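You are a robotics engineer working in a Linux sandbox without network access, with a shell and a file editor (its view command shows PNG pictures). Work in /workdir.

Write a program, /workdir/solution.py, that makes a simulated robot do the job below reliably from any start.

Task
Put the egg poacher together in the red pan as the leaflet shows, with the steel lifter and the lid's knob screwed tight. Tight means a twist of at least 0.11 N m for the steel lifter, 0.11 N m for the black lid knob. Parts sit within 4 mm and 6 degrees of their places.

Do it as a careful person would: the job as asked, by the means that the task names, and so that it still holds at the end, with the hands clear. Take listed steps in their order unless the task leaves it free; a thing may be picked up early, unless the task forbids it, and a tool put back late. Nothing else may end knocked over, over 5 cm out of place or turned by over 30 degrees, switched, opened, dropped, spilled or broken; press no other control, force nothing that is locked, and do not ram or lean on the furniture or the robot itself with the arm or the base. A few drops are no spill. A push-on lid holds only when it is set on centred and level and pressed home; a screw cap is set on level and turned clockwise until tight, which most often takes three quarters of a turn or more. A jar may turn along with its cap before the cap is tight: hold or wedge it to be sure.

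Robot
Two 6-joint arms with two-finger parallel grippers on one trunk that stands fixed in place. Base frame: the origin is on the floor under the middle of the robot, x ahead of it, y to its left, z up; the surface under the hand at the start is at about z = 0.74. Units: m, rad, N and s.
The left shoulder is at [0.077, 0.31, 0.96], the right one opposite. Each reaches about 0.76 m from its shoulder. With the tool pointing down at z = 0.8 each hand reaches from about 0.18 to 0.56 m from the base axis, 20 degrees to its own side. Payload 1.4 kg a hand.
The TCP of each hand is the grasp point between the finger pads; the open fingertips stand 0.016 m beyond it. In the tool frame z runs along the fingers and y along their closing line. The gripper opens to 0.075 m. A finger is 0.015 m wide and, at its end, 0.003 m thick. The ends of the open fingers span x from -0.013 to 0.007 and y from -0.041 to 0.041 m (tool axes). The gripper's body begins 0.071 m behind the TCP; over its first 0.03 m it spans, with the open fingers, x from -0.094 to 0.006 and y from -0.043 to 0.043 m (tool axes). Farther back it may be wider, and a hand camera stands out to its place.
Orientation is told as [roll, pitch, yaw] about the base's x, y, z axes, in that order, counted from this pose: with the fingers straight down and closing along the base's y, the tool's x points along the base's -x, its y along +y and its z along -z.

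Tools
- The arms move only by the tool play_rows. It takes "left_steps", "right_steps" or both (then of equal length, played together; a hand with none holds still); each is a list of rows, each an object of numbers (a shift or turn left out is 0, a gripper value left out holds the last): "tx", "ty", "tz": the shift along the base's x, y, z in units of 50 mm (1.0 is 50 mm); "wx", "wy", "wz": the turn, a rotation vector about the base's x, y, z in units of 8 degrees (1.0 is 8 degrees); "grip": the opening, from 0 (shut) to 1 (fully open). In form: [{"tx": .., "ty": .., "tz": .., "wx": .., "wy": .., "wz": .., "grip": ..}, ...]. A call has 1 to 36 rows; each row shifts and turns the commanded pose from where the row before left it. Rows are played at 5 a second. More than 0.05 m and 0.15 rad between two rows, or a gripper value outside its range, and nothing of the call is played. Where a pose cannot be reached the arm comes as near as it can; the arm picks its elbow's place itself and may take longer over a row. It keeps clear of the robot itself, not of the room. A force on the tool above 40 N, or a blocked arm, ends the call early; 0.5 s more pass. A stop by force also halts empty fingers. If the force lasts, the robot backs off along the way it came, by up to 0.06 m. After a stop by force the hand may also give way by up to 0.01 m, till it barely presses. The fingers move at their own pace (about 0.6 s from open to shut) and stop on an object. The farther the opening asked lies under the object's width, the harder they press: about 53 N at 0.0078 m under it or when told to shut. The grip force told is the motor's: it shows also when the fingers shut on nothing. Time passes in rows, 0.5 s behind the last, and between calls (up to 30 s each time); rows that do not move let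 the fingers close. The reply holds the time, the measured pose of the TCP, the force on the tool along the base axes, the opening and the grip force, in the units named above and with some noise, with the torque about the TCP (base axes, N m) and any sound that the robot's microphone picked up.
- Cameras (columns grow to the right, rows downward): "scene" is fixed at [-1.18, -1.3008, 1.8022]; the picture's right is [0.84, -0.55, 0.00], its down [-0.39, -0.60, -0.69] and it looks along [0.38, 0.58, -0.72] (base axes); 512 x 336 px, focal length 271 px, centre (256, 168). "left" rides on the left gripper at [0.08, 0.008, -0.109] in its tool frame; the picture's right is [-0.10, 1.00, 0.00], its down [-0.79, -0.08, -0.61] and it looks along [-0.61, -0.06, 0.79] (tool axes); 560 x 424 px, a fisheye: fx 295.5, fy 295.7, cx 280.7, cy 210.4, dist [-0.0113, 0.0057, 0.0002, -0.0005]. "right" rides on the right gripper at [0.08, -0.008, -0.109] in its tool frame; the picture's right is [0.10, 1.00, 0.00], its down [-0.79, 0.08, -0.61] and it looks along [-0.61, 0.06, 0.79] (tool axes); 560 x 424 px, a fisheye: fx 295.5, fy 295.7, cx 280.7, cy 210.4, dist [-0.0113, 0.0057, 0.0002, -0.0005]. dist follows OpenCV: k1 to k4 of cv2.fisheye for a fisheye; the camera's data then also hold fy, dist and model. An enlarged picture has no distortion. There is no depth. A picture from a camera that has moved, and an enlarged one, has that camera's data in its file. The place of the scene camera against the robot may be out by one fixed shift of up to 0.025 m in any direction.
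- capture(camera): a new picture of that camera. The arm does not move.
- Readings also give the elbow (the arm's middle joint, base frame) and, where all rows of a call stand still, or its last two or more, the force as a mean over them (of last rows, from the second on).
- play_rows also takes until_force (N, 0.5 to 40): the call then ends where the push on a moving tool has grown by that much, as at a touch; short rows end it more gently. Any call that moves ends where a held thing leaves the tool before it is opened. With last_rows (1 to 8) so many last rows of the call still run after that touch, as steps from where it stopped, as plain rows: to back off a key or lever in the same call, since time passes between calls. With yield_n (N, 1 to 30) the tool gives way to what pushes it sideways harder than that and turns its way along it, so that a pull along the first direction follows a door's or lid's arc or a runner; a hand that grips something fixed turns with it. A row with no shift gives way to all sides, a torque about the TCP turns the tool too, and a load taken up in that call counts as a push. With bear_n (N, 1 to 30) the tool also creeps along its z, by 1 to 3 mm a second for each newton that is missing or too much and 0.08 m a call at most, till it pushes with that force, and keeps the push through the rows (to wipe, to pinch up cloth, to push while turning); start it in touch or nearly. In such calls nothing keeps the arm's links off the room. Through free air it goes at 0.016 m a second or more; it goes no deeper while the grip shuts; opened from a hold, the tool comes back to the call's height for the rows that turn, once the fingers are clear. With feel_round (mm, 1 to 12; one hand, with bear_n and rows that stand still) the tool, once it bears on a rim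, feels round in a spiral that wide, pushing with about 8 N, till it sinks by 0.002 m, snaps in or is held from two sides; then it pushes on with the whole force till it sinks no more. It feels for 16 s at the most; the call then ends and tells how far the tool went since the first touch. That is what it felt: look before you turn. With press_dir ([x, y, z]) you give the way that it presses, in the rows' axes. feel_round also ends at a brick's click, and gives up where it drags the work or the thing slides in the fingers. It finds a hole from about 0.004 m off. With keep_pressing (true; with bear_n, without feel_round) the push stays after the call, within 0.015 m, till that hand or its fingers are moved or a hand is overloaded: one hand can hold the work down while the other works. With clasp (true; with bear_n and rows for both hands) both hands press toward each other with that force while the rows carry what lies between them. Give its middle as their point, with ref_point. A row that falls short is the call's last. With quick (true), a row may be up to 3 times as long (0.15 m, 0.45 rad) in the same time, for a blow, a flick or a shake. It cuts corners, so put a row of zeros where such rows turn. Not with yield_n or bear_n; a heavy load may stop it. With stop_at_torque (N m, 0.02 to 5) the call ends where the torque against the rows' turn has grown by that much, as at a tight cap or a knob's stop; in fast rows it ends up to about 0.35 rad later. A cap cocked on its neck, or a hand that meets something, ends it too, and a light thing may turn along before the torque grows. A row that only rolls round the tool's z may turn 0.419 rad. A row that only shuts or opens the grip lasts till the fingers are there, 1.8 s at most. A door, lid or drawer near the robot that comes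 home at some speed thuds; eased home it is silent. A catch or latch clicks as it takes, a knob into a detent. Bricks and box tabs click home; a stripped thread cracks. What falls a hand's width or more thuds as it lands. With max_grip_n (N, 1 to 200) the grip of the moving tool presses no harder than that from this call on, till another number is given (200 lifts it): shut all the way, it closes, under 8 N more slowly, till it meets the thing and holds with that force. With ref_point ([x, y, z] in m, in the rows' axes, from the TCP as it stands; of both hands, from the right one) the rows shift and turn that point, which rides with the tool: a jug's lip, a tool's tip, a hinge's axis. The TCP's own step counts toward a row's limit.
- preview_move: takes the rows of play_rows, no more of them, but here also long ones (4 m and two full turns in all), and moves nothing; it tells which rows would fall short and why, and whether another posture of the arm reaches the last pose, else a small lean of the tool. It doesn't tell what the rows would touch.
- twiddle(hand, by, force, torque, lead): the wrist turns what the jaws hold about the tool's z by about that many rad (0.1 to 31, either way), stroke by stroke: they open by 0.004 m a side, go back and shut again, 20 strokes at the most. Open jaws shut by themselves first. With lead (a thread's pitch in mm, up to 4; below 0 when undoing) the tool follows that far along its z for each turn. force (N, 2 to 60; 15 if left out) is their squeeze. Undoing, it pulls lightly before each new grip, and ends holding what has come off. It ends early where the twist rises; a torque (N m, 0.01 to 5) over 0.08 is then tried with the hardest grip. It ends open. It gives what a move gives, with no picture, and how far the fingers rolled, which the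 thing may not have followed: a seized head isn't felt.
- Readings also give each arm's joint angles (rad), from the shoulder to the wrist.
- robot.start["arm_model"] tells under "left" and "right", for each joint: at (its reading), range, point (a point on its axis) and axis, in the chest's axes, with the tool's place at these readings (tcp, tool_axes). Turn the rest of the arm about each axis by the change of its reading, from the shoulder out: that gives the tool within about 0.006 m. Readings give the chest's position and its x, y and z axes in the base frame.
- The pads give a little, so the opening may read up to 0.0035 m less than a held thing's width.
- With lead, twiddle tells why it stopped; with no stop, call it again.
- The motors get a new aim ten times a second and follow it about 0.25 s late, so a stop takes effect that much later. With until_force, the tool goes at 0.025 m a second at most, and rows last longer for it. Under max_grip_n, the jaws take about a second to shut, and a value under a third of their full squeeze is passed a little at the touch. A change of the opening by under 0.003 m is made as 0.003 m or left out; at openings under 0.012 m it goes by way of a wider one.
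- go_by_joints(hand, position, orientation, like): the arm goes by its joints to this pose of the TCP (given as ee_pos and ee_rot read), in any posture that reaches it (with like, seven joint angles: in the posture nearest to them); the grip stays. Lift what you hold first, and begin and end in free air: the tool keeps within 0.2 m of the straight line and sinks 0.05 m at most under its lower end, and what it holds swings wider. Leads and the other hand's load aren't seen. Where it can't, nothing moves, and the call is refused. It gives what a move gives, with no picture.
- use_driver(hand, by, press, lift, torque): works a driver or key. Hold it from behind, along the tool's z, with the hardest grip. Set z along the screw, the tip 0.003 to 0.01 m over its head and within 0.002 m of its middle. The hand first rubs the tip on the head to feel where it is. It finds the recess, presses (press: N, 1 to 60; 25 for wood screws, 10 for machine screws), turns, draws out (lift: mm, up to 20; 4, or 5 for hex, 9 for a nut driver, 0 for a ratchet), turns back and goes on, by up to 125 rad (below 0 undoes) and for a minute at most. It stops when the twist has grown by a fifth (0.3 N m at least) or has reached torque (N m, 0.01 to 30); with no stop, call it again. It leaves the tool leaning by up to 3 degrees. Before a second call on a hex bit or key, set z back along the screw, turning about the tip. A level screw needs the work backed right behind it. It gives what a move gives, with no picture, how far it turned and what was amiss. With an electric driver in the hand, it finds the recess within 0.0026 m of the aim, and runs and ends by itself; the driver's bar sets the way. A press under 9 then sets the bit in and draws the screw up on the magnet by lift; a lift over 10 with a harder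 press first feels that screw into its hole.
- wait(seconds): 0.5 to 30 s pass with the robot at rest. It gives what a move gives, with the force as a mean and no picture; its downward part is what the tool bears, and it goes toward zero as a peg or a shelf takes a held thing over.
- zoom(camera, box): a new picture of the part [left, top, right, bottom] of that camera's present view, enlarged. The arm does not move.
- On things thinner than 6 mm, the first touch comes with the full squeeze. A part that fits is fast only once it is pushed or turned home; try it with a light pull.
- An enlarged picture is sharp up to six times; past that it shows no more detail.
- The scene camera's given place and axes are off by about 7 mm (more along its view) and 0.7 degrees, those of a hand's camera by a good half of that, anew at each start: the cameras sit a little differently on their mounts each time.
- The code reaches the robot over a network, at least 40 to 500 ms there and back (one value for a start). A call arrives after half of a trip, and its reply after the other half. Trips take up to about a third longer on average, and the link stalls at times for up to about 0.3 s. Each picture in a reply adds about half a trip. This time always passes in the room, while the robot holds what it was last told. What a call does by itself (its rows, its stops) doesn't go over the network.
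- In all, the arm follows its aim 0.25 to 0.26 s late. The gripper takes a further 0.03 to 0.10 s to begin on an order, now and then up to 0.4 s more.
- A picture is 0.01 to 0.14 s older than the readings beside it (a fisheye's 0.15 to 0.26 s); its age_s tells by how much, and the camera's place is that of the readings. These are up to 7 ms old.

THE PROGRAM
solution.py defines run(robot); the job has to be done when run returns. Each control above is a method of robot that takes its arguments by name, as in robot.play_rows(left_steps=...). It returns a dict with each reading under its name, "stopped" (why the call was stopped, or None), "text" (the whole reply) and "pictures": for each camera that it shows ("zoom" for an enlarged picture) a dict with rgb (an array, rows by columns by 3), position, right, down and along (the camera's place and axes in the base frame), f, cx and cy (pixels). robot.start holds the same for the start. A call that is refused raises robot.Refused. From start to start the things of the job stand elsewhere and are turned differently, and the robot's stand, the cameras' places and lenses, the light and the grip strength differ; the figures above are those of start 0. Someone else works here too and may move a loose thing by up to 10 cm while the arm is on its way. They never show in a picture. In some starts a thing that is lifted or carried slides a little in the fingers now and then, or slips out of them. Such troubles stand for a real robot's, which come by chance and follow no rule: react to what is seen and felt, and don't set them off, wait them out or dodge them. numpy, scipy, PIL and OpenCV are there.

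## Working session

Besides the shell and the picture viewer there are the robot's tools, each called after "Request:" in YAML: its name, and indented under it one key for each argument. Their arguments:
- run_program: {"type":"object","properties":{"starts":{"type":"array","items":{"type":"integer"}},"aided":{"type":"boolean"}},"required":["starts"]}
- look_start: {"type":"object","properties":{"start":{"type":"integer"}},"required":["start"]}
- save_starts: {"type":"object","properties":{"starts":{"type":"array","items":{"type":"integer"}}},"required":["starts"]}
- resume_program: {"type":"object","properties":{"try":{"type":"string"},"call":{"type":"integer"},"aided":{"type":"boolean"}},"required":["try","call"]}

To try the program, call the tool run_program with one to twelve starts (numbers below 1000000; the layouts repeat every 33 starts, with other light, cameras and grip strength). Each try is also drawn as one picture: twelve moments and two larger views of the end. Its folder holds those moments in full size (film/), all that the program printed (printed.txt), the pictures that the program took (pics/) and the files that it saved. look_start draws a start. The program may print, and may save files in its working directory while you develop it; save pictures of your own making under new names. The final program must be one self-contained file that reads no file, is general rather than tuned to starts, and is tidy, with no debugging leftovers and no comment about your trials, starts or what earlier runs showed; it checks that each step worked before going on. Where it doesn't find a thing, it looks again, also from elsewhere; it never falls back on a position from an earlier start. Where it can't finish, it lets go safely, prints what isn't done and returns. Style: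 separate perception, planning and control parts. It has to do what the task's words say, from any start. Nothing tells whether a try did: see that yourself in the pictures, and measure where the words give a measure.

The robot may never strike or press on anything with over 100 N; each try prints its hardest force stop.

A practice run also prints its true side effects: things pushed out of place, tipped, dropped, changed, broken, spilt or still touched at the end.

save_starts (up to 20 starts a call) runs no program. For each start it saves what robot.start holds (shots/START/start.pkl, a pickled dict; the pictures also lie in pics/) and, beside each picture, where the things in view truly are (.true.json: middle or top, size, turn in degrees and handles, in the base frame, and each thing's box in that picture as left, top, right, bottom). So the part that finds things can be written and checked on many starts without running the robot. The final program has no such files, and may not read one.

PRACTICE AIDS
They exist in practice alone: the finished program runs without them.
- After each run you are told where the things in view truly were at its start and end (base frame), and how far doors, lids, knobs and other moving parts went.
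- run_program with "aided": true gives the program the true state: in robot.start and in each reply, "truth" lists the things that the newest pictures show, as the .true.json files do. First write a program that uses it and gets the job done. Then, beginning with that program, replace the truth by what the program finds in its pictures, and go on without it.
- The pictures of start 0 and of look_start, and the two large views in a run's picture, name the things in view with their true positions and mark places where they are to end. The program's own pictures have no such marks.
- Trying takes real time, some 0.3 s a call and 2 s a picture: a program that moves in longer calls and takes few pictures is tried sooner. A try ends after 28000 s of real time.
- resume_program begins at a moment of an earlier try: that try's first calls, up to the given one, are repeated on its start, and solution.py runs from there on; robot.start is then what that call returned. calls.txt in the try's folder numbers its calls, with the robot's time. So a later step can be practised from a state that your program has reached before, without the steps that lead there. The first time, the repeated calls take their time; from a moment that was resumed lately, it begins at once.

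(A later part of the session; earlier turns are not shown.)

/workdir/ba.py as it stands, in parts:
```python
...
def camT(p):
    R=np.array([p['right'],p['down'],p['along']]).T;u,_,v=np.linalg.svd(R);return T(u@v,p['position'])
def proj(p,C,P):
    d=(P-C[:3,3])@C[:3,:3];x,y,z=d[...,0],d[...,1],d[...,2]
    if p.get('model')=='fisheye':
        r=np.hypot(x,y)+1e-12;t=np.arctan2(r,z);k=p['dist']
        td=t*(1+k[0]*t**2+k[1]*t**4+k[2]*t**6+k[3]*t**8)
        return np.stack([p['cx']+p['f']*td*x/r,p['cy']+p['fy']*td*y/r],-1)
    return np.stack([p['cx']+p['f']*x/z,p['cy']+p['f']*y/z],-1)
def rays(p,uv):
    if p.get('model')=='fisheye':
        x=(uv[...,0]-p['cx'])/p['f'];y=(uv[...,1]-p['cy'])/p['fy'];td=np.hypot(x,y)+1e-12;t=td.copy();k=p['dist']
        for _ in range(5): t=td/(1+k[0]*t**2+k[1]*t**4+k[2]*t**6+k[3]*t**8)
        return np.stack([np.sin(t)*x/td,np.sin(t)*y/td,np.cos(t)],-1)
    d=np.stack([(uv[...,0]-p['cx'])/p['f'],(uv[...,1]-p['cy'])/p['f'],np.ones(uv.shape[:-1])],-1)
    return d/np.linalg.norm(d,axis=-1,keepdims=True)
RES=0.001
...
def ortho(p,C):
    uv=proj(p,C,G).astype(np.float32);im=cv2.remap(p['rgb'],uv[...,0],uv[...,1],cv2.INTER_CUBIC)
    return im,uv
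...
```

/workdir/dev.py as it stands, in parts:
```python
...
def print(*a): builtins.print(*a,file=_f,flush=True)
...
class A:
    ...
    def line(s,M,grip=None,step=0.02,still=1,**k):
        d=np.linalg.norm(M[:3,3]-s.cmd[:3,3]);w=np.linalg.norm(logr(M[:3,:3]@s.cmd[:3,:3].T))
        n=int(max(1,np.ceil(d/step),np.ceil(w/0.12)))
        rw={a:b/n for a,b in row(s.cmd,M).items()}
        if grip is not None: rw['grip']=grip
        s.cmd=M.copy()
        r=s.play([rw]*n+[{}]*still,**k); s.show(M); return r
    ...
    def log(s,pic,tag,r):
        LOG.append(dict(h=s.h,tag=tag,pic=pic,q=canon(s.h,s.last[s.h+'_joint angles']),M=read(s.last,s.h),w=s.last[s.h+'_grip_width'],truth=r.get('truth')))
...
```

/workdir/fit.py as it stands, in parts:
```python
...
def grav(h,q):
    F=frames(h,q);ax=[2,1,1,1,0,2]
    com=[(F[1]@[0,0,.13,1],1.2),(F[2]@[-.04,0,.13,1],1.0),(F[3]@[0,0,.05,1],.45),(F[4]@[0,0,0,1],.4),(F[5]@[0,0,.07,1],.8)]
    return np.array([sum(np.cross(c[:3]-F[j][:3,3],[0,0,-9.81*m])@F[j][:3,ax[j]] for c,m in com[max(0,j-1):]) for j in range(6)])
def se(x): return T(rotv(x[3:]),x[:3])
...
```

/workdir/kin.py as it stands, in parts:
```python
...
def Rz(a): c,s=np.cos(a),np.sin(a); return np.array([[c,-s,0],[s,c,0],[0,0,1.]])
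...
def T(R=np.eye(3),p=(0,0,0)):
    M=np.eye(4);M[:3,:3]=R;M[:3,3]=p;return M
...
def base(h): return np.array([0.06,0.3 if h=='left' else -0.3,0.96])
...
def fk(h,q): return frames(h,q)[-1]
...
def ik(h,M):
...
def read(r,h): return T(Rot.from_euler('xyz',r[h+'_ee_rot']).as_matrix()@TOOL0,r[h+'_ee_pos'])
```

```bash
cd /workdir; cat > ba2.py <<'E'
from ba import *
sys.argv,args=sys.argv[:1],sys.argv[1:]
from fit import grav,se
import os
def norm(im,m):
    g=cv2.cvtColor(im,cv2.COLOR_RGB2GRAY).astype(np.float32);w=m.astype(np.float32)
    g=(cv2.GaussianBlur(g,(0,0),0.8)/(cv2.GaussianBlur(g*w,(0,0),6)/(cv2.GaussianBlur(w,(0,0),6)+1e-6)+1e-6)-1)
    return np.clip(128+700*g*w,0,255).astype(np.uint8)
def fine(L):
    O=[]
    for e in L:
        p=e['pic'];C=e['C'];im,uv=ortho(p,C)
        hsv=cv2.cvtColor(cv2.GaussianBlur(im,(0,0),1.5),cv2.COLOR_RGB2HSV)
        m=(hsv[...,0]>5)&(hsv[...,0]<22)&(hsv[...,1]>60)&(hsv[...,1]<170)&(hsv[...,2]>60)&(np.linalg.norm(G-C[:3,3],axis=-1)<0.5)
        m=cv2.erode(m.astype(np.uint8),np.ones((7,7)));O.append((norm(im,m),cv2.erode(m,np.ones((21,21)))))
    I=[];J=[];A=[];B=[]
    for i in range(len(L)):
        for j in range(i):
            m=O[i][1]&O[j][1]
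            if m.sum()<2000: continue
            a=cv2.goodFeaturesToTrack(O[i][0],25,0.05,20,mask=m,blockSize=15)
            if a is None: continue
            b,st,er=cv2.calcOpticalFlowPyrLK(O[i][0],O[j][0],a,a.copy(),winSize=(25,25),maxLevel=1)
            a=a[:,0];b=b[:,0];k=(st[:,0]>0)&(np.linalg.norm(a-b,axis=1)<3)
            for pts,lst,e in ((a[k],A,L[i]),(b[k],B,L[j])):
                P=np.stack([0.1+pts[:,1]*RES,-0.7+pts[:,0]*RES,pts[:,0]*0+0.74],1).astype(float);lst.append(proj(e['pic'],e['C'],P))
            I+=[i]*k.sum();J+=[j]*k.sum()
    return np.array(I),np.array(J),np.vstack(A),np.vstack(B)
for run in args:
    L=pickle.load(open(run+'/ba.pkl','rb'))
    if not os.path.exists(run+'/fine.pkl'): pickle.dump(fine(L),open(run+'/fine.pkl','wb'))
    I,J,A,B=pickle.load(open(run+'/fine.pkl','rb'));I,J,A,B=I[::3],J[::3],A[::3],B[::3]
    for e in L: e['q']=ik(e['h'],e['M']);e['g']=grav(e['h'],e['q']);e['mount']=np.linalg.inv(e['M'])@camT(e['pic'])
    side=np.array([e['h']=='right' for e in L]).astype(int);p=L[0]['pic']
    x=np.zeros(2*20+7)
    for mode in ('','grav','grav f','grav base','grav f base z'):
        def res(x,raw=False):
            Y=x[:40].reshape(2,20);C=[]
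            for e,s in zip(L,side):
                y=Y[s];b=base(e['h'])
                C.append(T(p=b)@se(np.r_[0,0,y[14],y[12:14],0])@T(p=-b)@fk(e['h'],e['q']+y[:6]+x[40:46]*e['g'])@se(y[6:12])@e['mount'])
            C=np.array(C)
            def ry(uv,K):
                y=Y[side[K]];u=(uv-[p['cx'],p['cy']]);u=u*(1+y[:,15:16]+y[:,18:19]*((u/295)**2).sum(1,keepdims=True))+y[:,16:18]*295+[p['cx'],p['cy']]
                return np.einsum('nij,nj->ni',C[K,:3,:3],rays(p,u))
            a=ry(A,I);b=ry(B,J);z=0.74+x[46]
            P=C[I,:3,3]+a*((z-C[I,2,3])/a[:,2])[:,None];d=P-C[J,:3,3];r=(d/np.linalg.norm(d,axis=1,keepdims=True)-b)*295
            if raw: return r
            on=lambda k,v:v if k in mode else 1e-7
            s=np.r_[[.03]*6,[.005]*3,[.007]*3,[on('base',.01)]*2,on('base',.003),[on('f',.01)]*4,1e-7]
            r=r.ravel()/0.4
            return np.r_[np.sign(r)*np.sqrt(2*np.log1p(r*r/2))*0.5,x[:40]/np.r_[s,s],x[40:46]/on('grav',.02),x[46]/on('z',.005)]
        x=least_squares(res,x,x_scale=0.01,max_nfev=30).x;r=res(x,True)
        print(run,mode,len(r),'med px %.3f'%np.median(np.linalg.norm(r,axis=1)),'grav',np.degrees(x[40:46]),'z %.1f'%(x[46]*1000))
        for y in x[:40].reshape(2,20): print('   dq',np.degrees(y[:6]),'cam',y[6:9]*1000,np.degrees(y[9:12]),*(('base',np.degrees(y[12:14]),round(y[14]*1000,1)) if 'base' in mode else ()),y[15:19]*100 if 'f' in mode else '')
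E
time python3 ba2.py runs/006_start0 runs/006_start1
```

```text
runs/006_start0  2417 med px 1.116 grav [-0.  0.  0.  0. -0.  0.] z 0.0
   dq [-0.87  0.08  0.1  -0.18 -1.17  1.16] cam [-4.83  6.52 -1.7 ] [-0.02 -0.39  0.03] 
   dq [-0.57  0.15  0.28  1.72  1.38  3.79] cam [ 1.45 -3.47 -7.65] [-0.17 -0.22  0.22] 
runs/006_start0 grav 2417 med px 0.938 grav [ 0.    0.06 -0.04  0.5   0.47  0.  ] z 0.0
   dq [-1.12 -1.38  1.1  -0.39 -1.09  1.18] cam [-6.1   6.22  1.57] [-0.05 -0.21  0.03] 
   dq [-0.49 -1.1   1.06  1.78  1.3   3.8 ] cam [ 0.24 -3.16 -3.84] [-0.13 -0.21  0.22] 
runs/006_start0 grav f 2417 med px 0.905 grav [-0.    0.05 -0.02  0.42  0.22  0.  ] z 0.0
   dq [-1.04 -1.12  0.96 -0.53 -1.08  1.02] cam [-6.55  7.26  4.01] [-0.41  0.06  0.02] [ 0.8  -0.68  0.75 -0.11]
   dq [-0.57 -0.88  0.92  1.69  1.3   3.7 ] cam [-0.59 -2.4  -2.32] [-0.28 -0.09  0.21] [ 0.73 -0.37  0.23 -0.33]
runs/006_start0 grav base 2417 med px 0.839 grav [0.   0.04 0.04 0.42 0.59 0.  ] z 0.0
   dq [-1.38  0.45  0.03 -0.43 -1.09  1.19] cam [-6.77  5.92  1.88] [-0.1  -0.16  0.04] base [-0.24 -1.44] -3.6 
   dq [-0.8  -0.35  0.15  1.98  1.32  3.82] cam [ 0.11 -2.9  -3.99] [-0.08 -0.23  0.22] base [ 0.16 -0.33] -1.4 
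runs/006_start0 grav f base z 2417 med px 0.835 grav [0.   0.03 0.03 0.32 0.15 0.  ] z 2.6
   dq [-1.35  0.7   0.07 -0.56 -1.08  1.09] cam [-8.22  6.41  0.54] [-0.26 -0.32  0.03] base [-0.25 -1.49] -1.5 [ 0.37 -0.37 -0.45 -0.23]
   dq [-0.85 -0.22  0.19  1.89  1.31  3.74] cam [-1.14 -2.3  -3.43] [-0.21 -0.17  0.21] base [ 0.13 -0.3 ] 0.6 [ 0.72 -0.28  0.06 -0.29]
runs/006_start1  3164 med px 1.269 grav [ 0.  0.  0.  0. -0.  0.] z 0.0
   dq [ 3.07  0.73  0.25  3.31  2.84 -1.23] cam [-0.02  0.99  4.28] [ 0.14  0.27 -0.07] 
   dq [ 1.24  0.29  0.05 -0.26  1.01  1.95] cam [-5.73  2.41 -1.99] [ 0.07 -0.43  0.09] 
runs/006_start1 grav 3164 med px 0.935 grav [-0.    0.16 -0.08  0.94  1.78  0.  ] z 0.0
   dq [ 2.34 -2.38  2.29  3.    2.9  -1.24] cam [-2.28  0.58 10.84] [ 0.07  0.45 -0.07] 
   dq [ 1.67 -2.99  2.08 -0.22  0.94  1.96] cam [-7.98  2.58  6.38] [ 0.08 -0.35  0.09] 
runs/006_start1 grav f 3164 med px 0.906 grav [ 0.    0.16 -0.1   0.9   1.52  0.  ] z 0.0
   dq [ 2.36 -2.23  2.39  2.87  2.91 -1.22] cam [-3.57  0.09 10.92] [ 0.16  0.4  -0.07] [ 0.56  0.21 -0.22 -0.3 ]
   dq [ 1.66 -2.91  2.24 -0.37  0.93  1.67] cam [-8.38  4.54  6.93] [-0.38 -0.15  0.07] [ 0.59 -1.09  0.24 -0.45]
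runs/006_start1 grav base 3164 med px 0.740 grav [-0.    0.07 -0.01  0.62  1.2   0.  ] z 0.0
   dq [ 2.3   0.22  0.5   3.45  2.91 -1.24] cam [-1.86  0.53  9.14] [ 0.06  0.35 -0.07] base [ 0.23 -1.57] -5.3 
   dq [ 1.55 -0.41  0.43 -0.12  0.88  1.96] cam [-7.23  2.78  3.75] [ 0.15 -0.4   0.09] base [ 0.03 -1.13] -3.5 
runs/006_start1 grav f base z 3164 med px 0.718 grav [ 0.    0.07 -0.03  0.58  0.92  0.  ] z 4.0
   dq [ 2.29  0.35  0.61  3.36  2.91 -1.27] cam [-2.99  0.5   7.78] [ 0.05  0.21 -0.07] base [ 0.25 -1.63] -1.6 [ 0.32 -0.04 -0.44 -0.42]
   dq [ 1.52 -0.32  0.58 -0.22  0.89  1.8 ] cam [-8.49  4.08  3.44] [-0.13 -0.41  0.08] base [ 0.06 -1.14] 0.2 [ 0.53 -0.64 -0.24 -0.42]
real	1m22.974s
user	1m40.583s
sys	0m3.678s
```

```bash
cd /workdir; cat > t1.py <<'E'
from ba import *
L=pickle.load(open('runs/006_start0/ba.pkl','rb'))
o=[]
for h in ('left','right'):
    E=[e for e in L if e['h']==h]
    m=np.array([np.linalg.inv(e['M'])@camT(e['pic']) for e in E]);print(h,m.mean(0)[:3].round(5).tolist(),m.std(0)[:3,3]*1000)
    im=np.mean([e['pic']['rgb'] for e in E],0).astype(np.uint8)
    im=cv2.resize(im[140:320,100:460],None,fx=4,fy=4,interpolation=cv2.INTER_CUBIC);o.append(im)
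cv2.imwrite('v/a.png',np.vstack(o)[...,::-1])
ms={'left':[],'right':[]}
for s in range(33):
    st=pickle.load(open(f'shots/{s}/start.pkl','rb'))
    for h in ms: ms[h].append(np.linalg.inv(read(st,h))@camT(st['pictures'][h]))
for h in ms: print(np.mean(ms[h],0)[:3].round(5).tolist(),np.std(ms[h],0)[:3,3]*1000)
E
python3 t1.py
```

```text
left [[-0.09787, -0.78693, -0.60923, 0.08033], [0.9952, -0.07728, -0.06006, 0.00746], [0.00018, -0.61218, 0.79071, -0.1095]] [0.46 0.33 0.2 ]
right [[0.09741, -0.78704, -0.60916, 0.08022], [0.99524, 0.07689, 0.05981, -0.00811], [-0.00024, -0.61209, 0.79079, -0.10911]] [0.22 0.22 0.16]
[[-0.09717, -0.78699, -0.60927, 0.08016], [0.99527, -0.07691, -0.05939, 0.00782], [-0.00012, -0.61216, 0.79074, -0.10951]] [0.65 0.55 0.14]
[[0.09771, -0.78688, -0.60932, 0.08003], [0.99521, 0.07719, 0.05991, -0.0078], [-0.00011, -0.61226, 0.79066, -0.1089]] [0.51 0.32 0.67]
```

View /workdir/v/a.png

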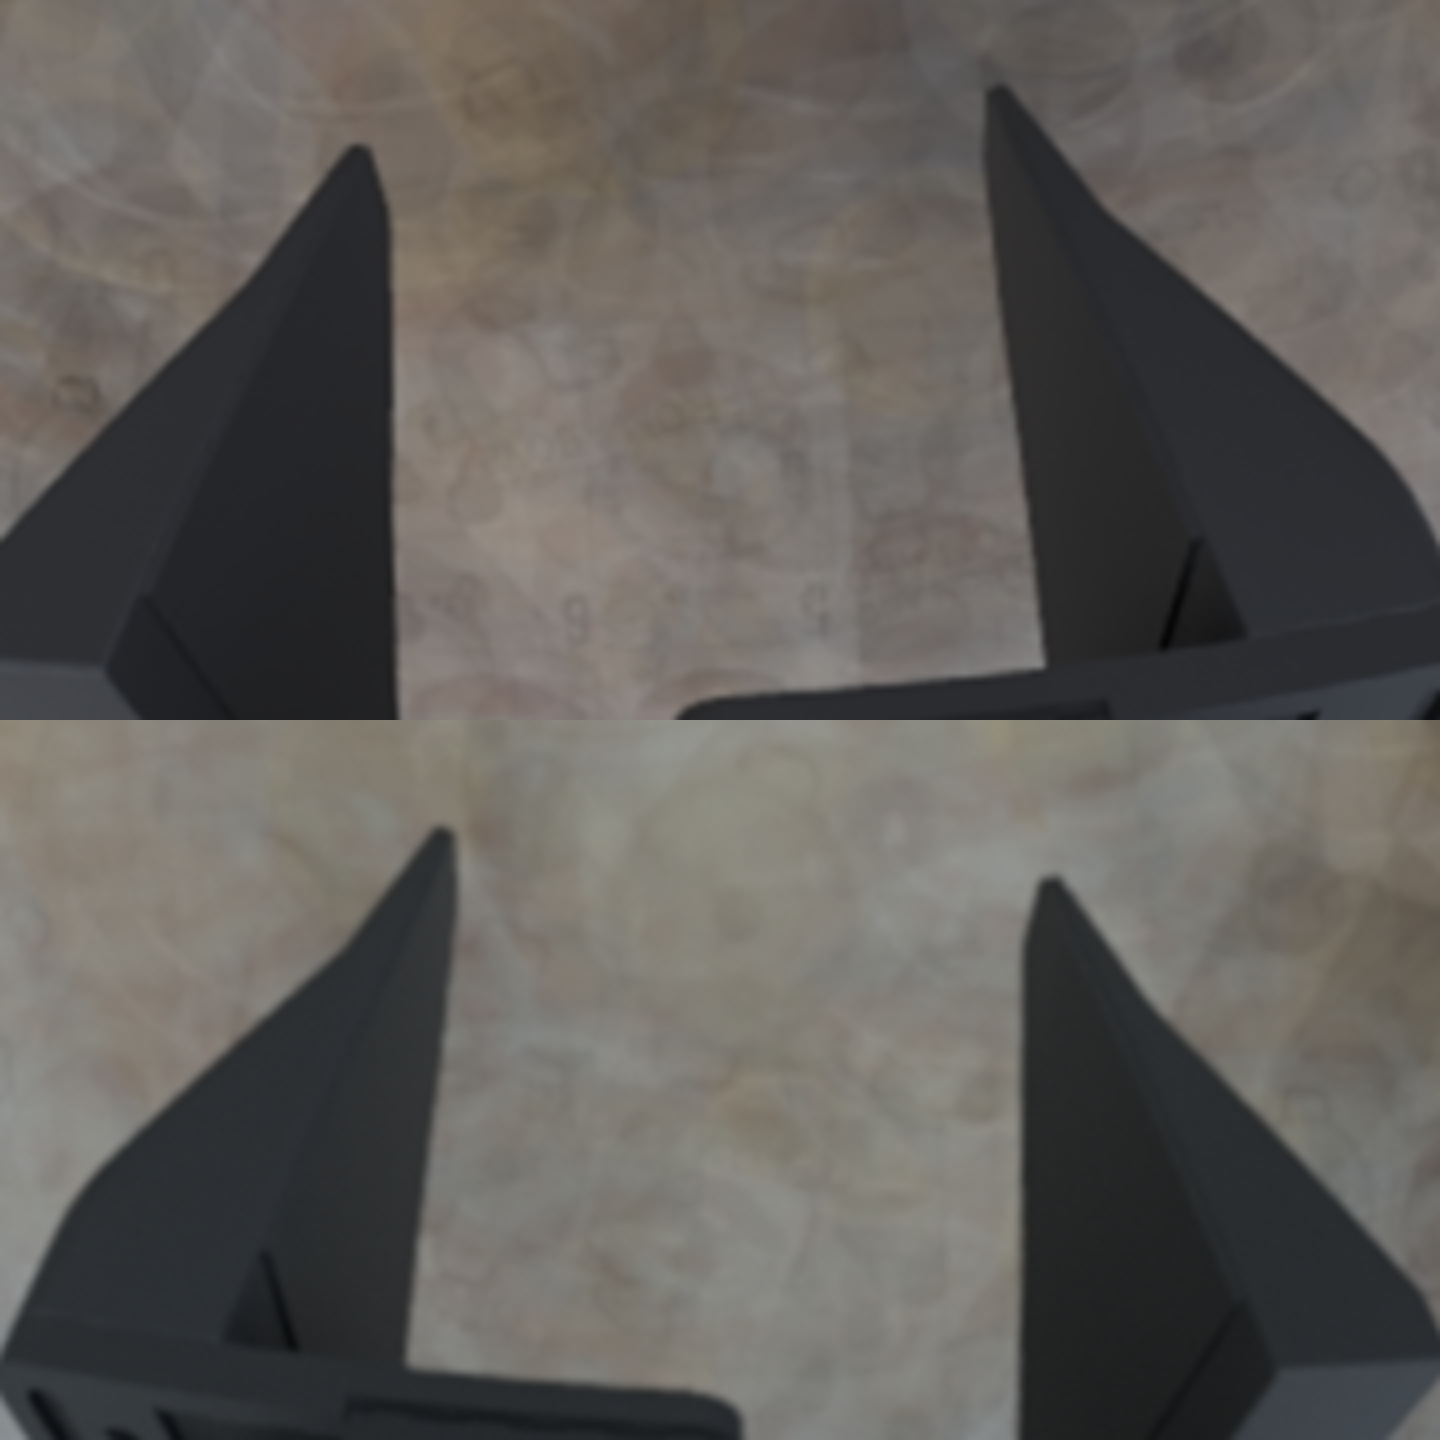

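```bash
cd /workdir; cat > t2.py <<'E'
from ba import *
from fit import se
import glob
MOUNT={h:T(Rz(s*np.radians(5.6))@np.array([[0,1,0],[-0.7907,0,-0.6122],[-0.6122,0,0.7907]]).T,(0.0801,s*0.0078,-0.1093)) for h,s in (('left',1),('right',-1))}
ims=[]
for s in range(33):
    st=pickle.load(open(f'shots/{s}/start.pkl','rb'))
    for h in MOUNT: ims.append((h,st['pictures'][h],st['pictures'][h]['rgb'].astype(np.float32).mean(2),s))
for s in range(3):
    L=pickle.load(open(f'runs/006_start{s}/ba.pkl','rb'))
    for h in MOUNT:
        E=[e for e in L if e['h']==h];ims.append((h,E[0]['pic'],np.mean([e['pic']['rgb'] for e in E],(0,3)).astype(np.float32),s))
def model(m):
    # m in mm
    w=37.5
    segs=[((m[0],w,14),(m[1],w,-25)),((6,w+m[3],-6),(6,w+m[2],14)),((6,w+m[5],-40),(6,w+m[4],-12))]
    P=[];Q=[];S=[]
    for sg in (1,-1):
        for a,b in segs:
            a=np.array(a)*[1,sg,1];b=np.array(b)*[1,sg,1]
            for t in np.linspace(0.05,0.95,12): P.append(a+t*(b-a));Q.append((b-a)/np.linalg.norm(b-a)*sg)
        P.append(np.array([5,sg*(w+1.2),m[6]]));Q.append(np.array([0,-1.,0]))
    return np.array(P)/1000,np.array(Q)/1000
m=np.array([-7.5,-33,3,7,8,20,16.])
def geo(h,p,x,m):
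    P,Q=model(m);C=se(x)@MOUNT[h];C[:3,3]=MOUNT[h][:3,3]+x[:3]
    uv=proj(p,C,P);t=proj(p,C,P+Q)-uv;t/=np.linalg.norm(t,axis=1,keepdims=True)
    return uv,np.stack([t[:,1],-t[:,0]],1)
def samp(g,uv): uv=uv.astype(np.float32);return cv2.remap(g,uv[...,0],uv[...,1],cv2.INTER_LINEAR)
h,p,g,_=ims[-6];uv,n=geo(h,p,np.array([-6,6,1.5,0,0,0])/1000,m)
im=cv2.cvtColor(cv2.resize(g,None,fx=3,fy=3).astype(np.uint8),cv2.COLOR_GRAY2BGR)
for a,b in zip(uv,n): cv2.line(im,tuple(np.int32(a*3+1)),tuple(np.int32(a*3+1+b*9)),(0,0,255))
X=[]
grid=np.stack(np.meshgrid(*[np.arange(-14,14.1,1.0)]*3),-1).reshape(-1,3)/1000
for h,p,g,_ in ims:
    lg=cv2.GaussianBlur(np.log(g+10),(0,0),1.5);P,Q=model(m);_,n=geo(h,p,np.zeros(6),m)
    uv=proj(p,MOUNT[h],P[None]-grid[:,None])
    sc=np.clip(samp(lg,uv+2*n)-samp(lg,uv-2*n),-.3,.3).mean(1);X.append(np.r_[grid[sc.argmax()],0,0,0])
X=np.array(X)
for it,reach in enumerate((6,4,3,2,2)):
    obs=[]
    for (h,p,g,_),x in zip(ims,X):
        uv,n=geo(h,p,x,m);s=np.arange(-reach,reach+.01,0.1);gg=cv2.GaussianBlur(g,(0,0),0.8)
        u=uv[:,None]+s[None,:,None]*n[:,None];d=samp(gg,u+n[:,None])-samp(gg,u-n[:,None]);d=cv2.GaussianBlur(d,(21,1),4)
        obs.append((u[np.arange(len(u)),d.argmax(1)],np.clip(d.max(1)/20,0,1)))
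    def r1(i,x,m):
        uv,n=geo(ims[i][0],ims[i][1],x,m);r=((uv-obs[i][0])*n).sum(1)*obs[i][1]/0.3
        return np.r_[np.sign(r)*np.sqrt(2*np.log1p(r*r/2)),x/[.004,.004,.004,.005,.005,.005]]
    S=lil_matrix((len(ims)*80,7+6*len(ims)));S[:,:7]=1
    for i in range(len(ims)): S[80*i:80*i+80,7+6*i:13+6*i]=1
    o=least_squares(lambda z:np.concatenate([r1(i,z[7+6*i:13+6*i]/1000,z[:7]) for i in range(len(ims))]),np.r_[m,X.ravel()*1000],jac_sparsity=S,max_nfev=12)
    m=o.x[:7];X=o.x[7:].reshape(-1,6)/1000;print(m,np.median(np.abs(o.fun))*.3)
print('mean',X[:66].mean(0)*1000,'std',X[:66].std(0)*1000,'left',X[:66:2].mean(0)*1000)
print(X[:6]*1000);print(X[-6:]*1000)
cv2.imwrite('v/a.png',im[400:1000,200:1500])
E
time python3 t2.py
```

```text
[-10.18 -32.91   3.19   5.42   6.2   18.95  15.03] 0.2999416048335455
[-11.48 -31.84   3.07   5.01   4.8   18.52  13.97] 0.1980762663683754
[-12.55 -32.     3.08   4.52   3.98  17.73  13.36] 0.14111354038119728
[-12.19 -32.83   2.95   4.16   3.32  17.12  12.74] 0.08805619329699065
[-12.14 -33.     2.82   3.93   3.1   16.48  12.36] 0.08622285111360907
mean [-1.45 -0.38 -0.12 -0.23 -0.19 -0.01] std [9.29 9.25 8.72 3.22 2.4  2.88] left [-1.75  0.42  0.64  0.01 -0.   -0.24]
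[[  9.08 -14.29 -10.87   8.37  -0.16   2.36]
 [ -2.96   8.61 -12.12  -1.1   -1.81  -6.27]
 [  3.88   0.19   2.08  -3.89   0.5    1.77]
 [ 13.64   1.51 -11.76  -1.15  -0.98  -1.46]
 [ -5.66  15.11 -14.9   -0.43  -0.4   -3.87]
 [ -4.46 -10.69   3.66   5.11  -3.5    0.38]]
[[ 17.81   7.35  -3.8    1.02   2.19  -0.3 ]
 [-14.15 -13.02  13.94   2.4   -1.26   4.09]
 [  6.75   0.13  -5.75  -2.29   1.     2.03]
 [ 21.21   1.5    2.76  -0.06   5.53  -1.1 ]
 [  9.35  11.64  -7.1   -2.77   2.12  -1.28]
 [ -0.01  -7.39   7.13   2.28   1.56   1.13]]
real	0m55.193s
user	0m55.444s
sys	0m0.708s
```

View /workdir/v/a.png

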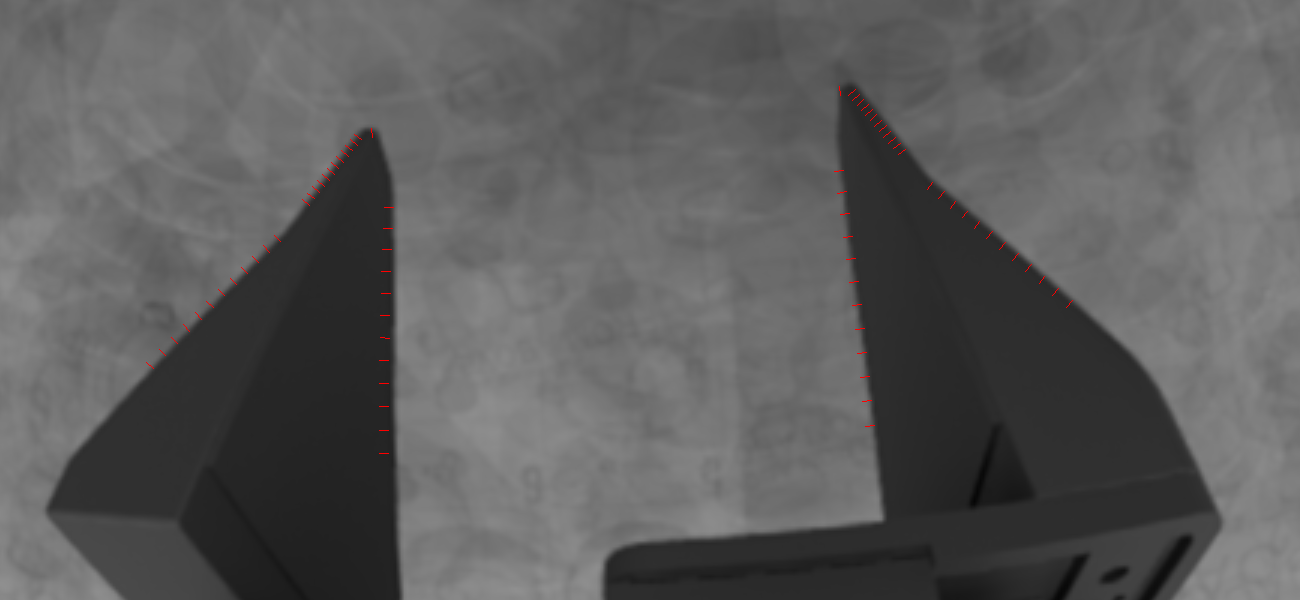

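```bash
cd /workdir; sed -i 's/return uv,np.stack(\[t\[:,1\],-t\[:,0\]\],1)/return uv,np.stack([-t[:,1],t[:,0]],1)/' t2.py; time python3 t2.py
```

```text
[ -9.99 -36.77   1.92   5.44   6.37  18.04  15.19] 0.10725009305830141
[-10.37 -36.72   1.73   5.29   6.14  17.79  15.09] 0.107251244076287
[-10.39 -36.75   1.73   5.31   6.17  17.8   15.14] 0.10323786654320592
[-10.39 -36.74   1.73   5.3    6.16  17.8   15.12] 0.10040450708630946
[-10.38 -36.75   1.73   5.3    6.16  17.8   15.13] 0.10081111942311625
mean [-1.69 -0.01 -0.02 -0.75  0.18  0.59] std [3.45 2.71 3.84 3.18 3.88 2.78] left [-2.3   0.56  0.85 -1.15  0.22  1.45]
[[-7.69  4.85  3.66 -3.62 -2.16  1.58]
 [-2.03 -3.09 -1.98 -2.77  0.99  3.38]
 [-4.35  0.    8.16 -2.16  9.99  2.91]
 [-7.91  2.79  3.87  0.43 -1.42  1.95]
 [-3.22 -5.44  1.85  2.55  2.84 -3.11]
 [ 6.55 -0.64 -4.69  3.34 -0.32  1.5 ]]
[[-7.69  4.73  3.63 -4.9  -1.61  1.53]
 [-2.04 -3.09 -1.84 -2.69  0.97  3.22]
 [-4.17 -0.34  8.13 -3.27  8.82  0.78]
 [-7.86  2.59  4.09 -0.06 -2.06  0.41]
 [-3.11 -5.6   2.    1.52  2.17 -3.35]
 [ 6.43 -0.95 -4.47  2.91  0.01 -0.6 ]]
real	0m51.140s
user	0m51.473s
sys	0m0.596s
```

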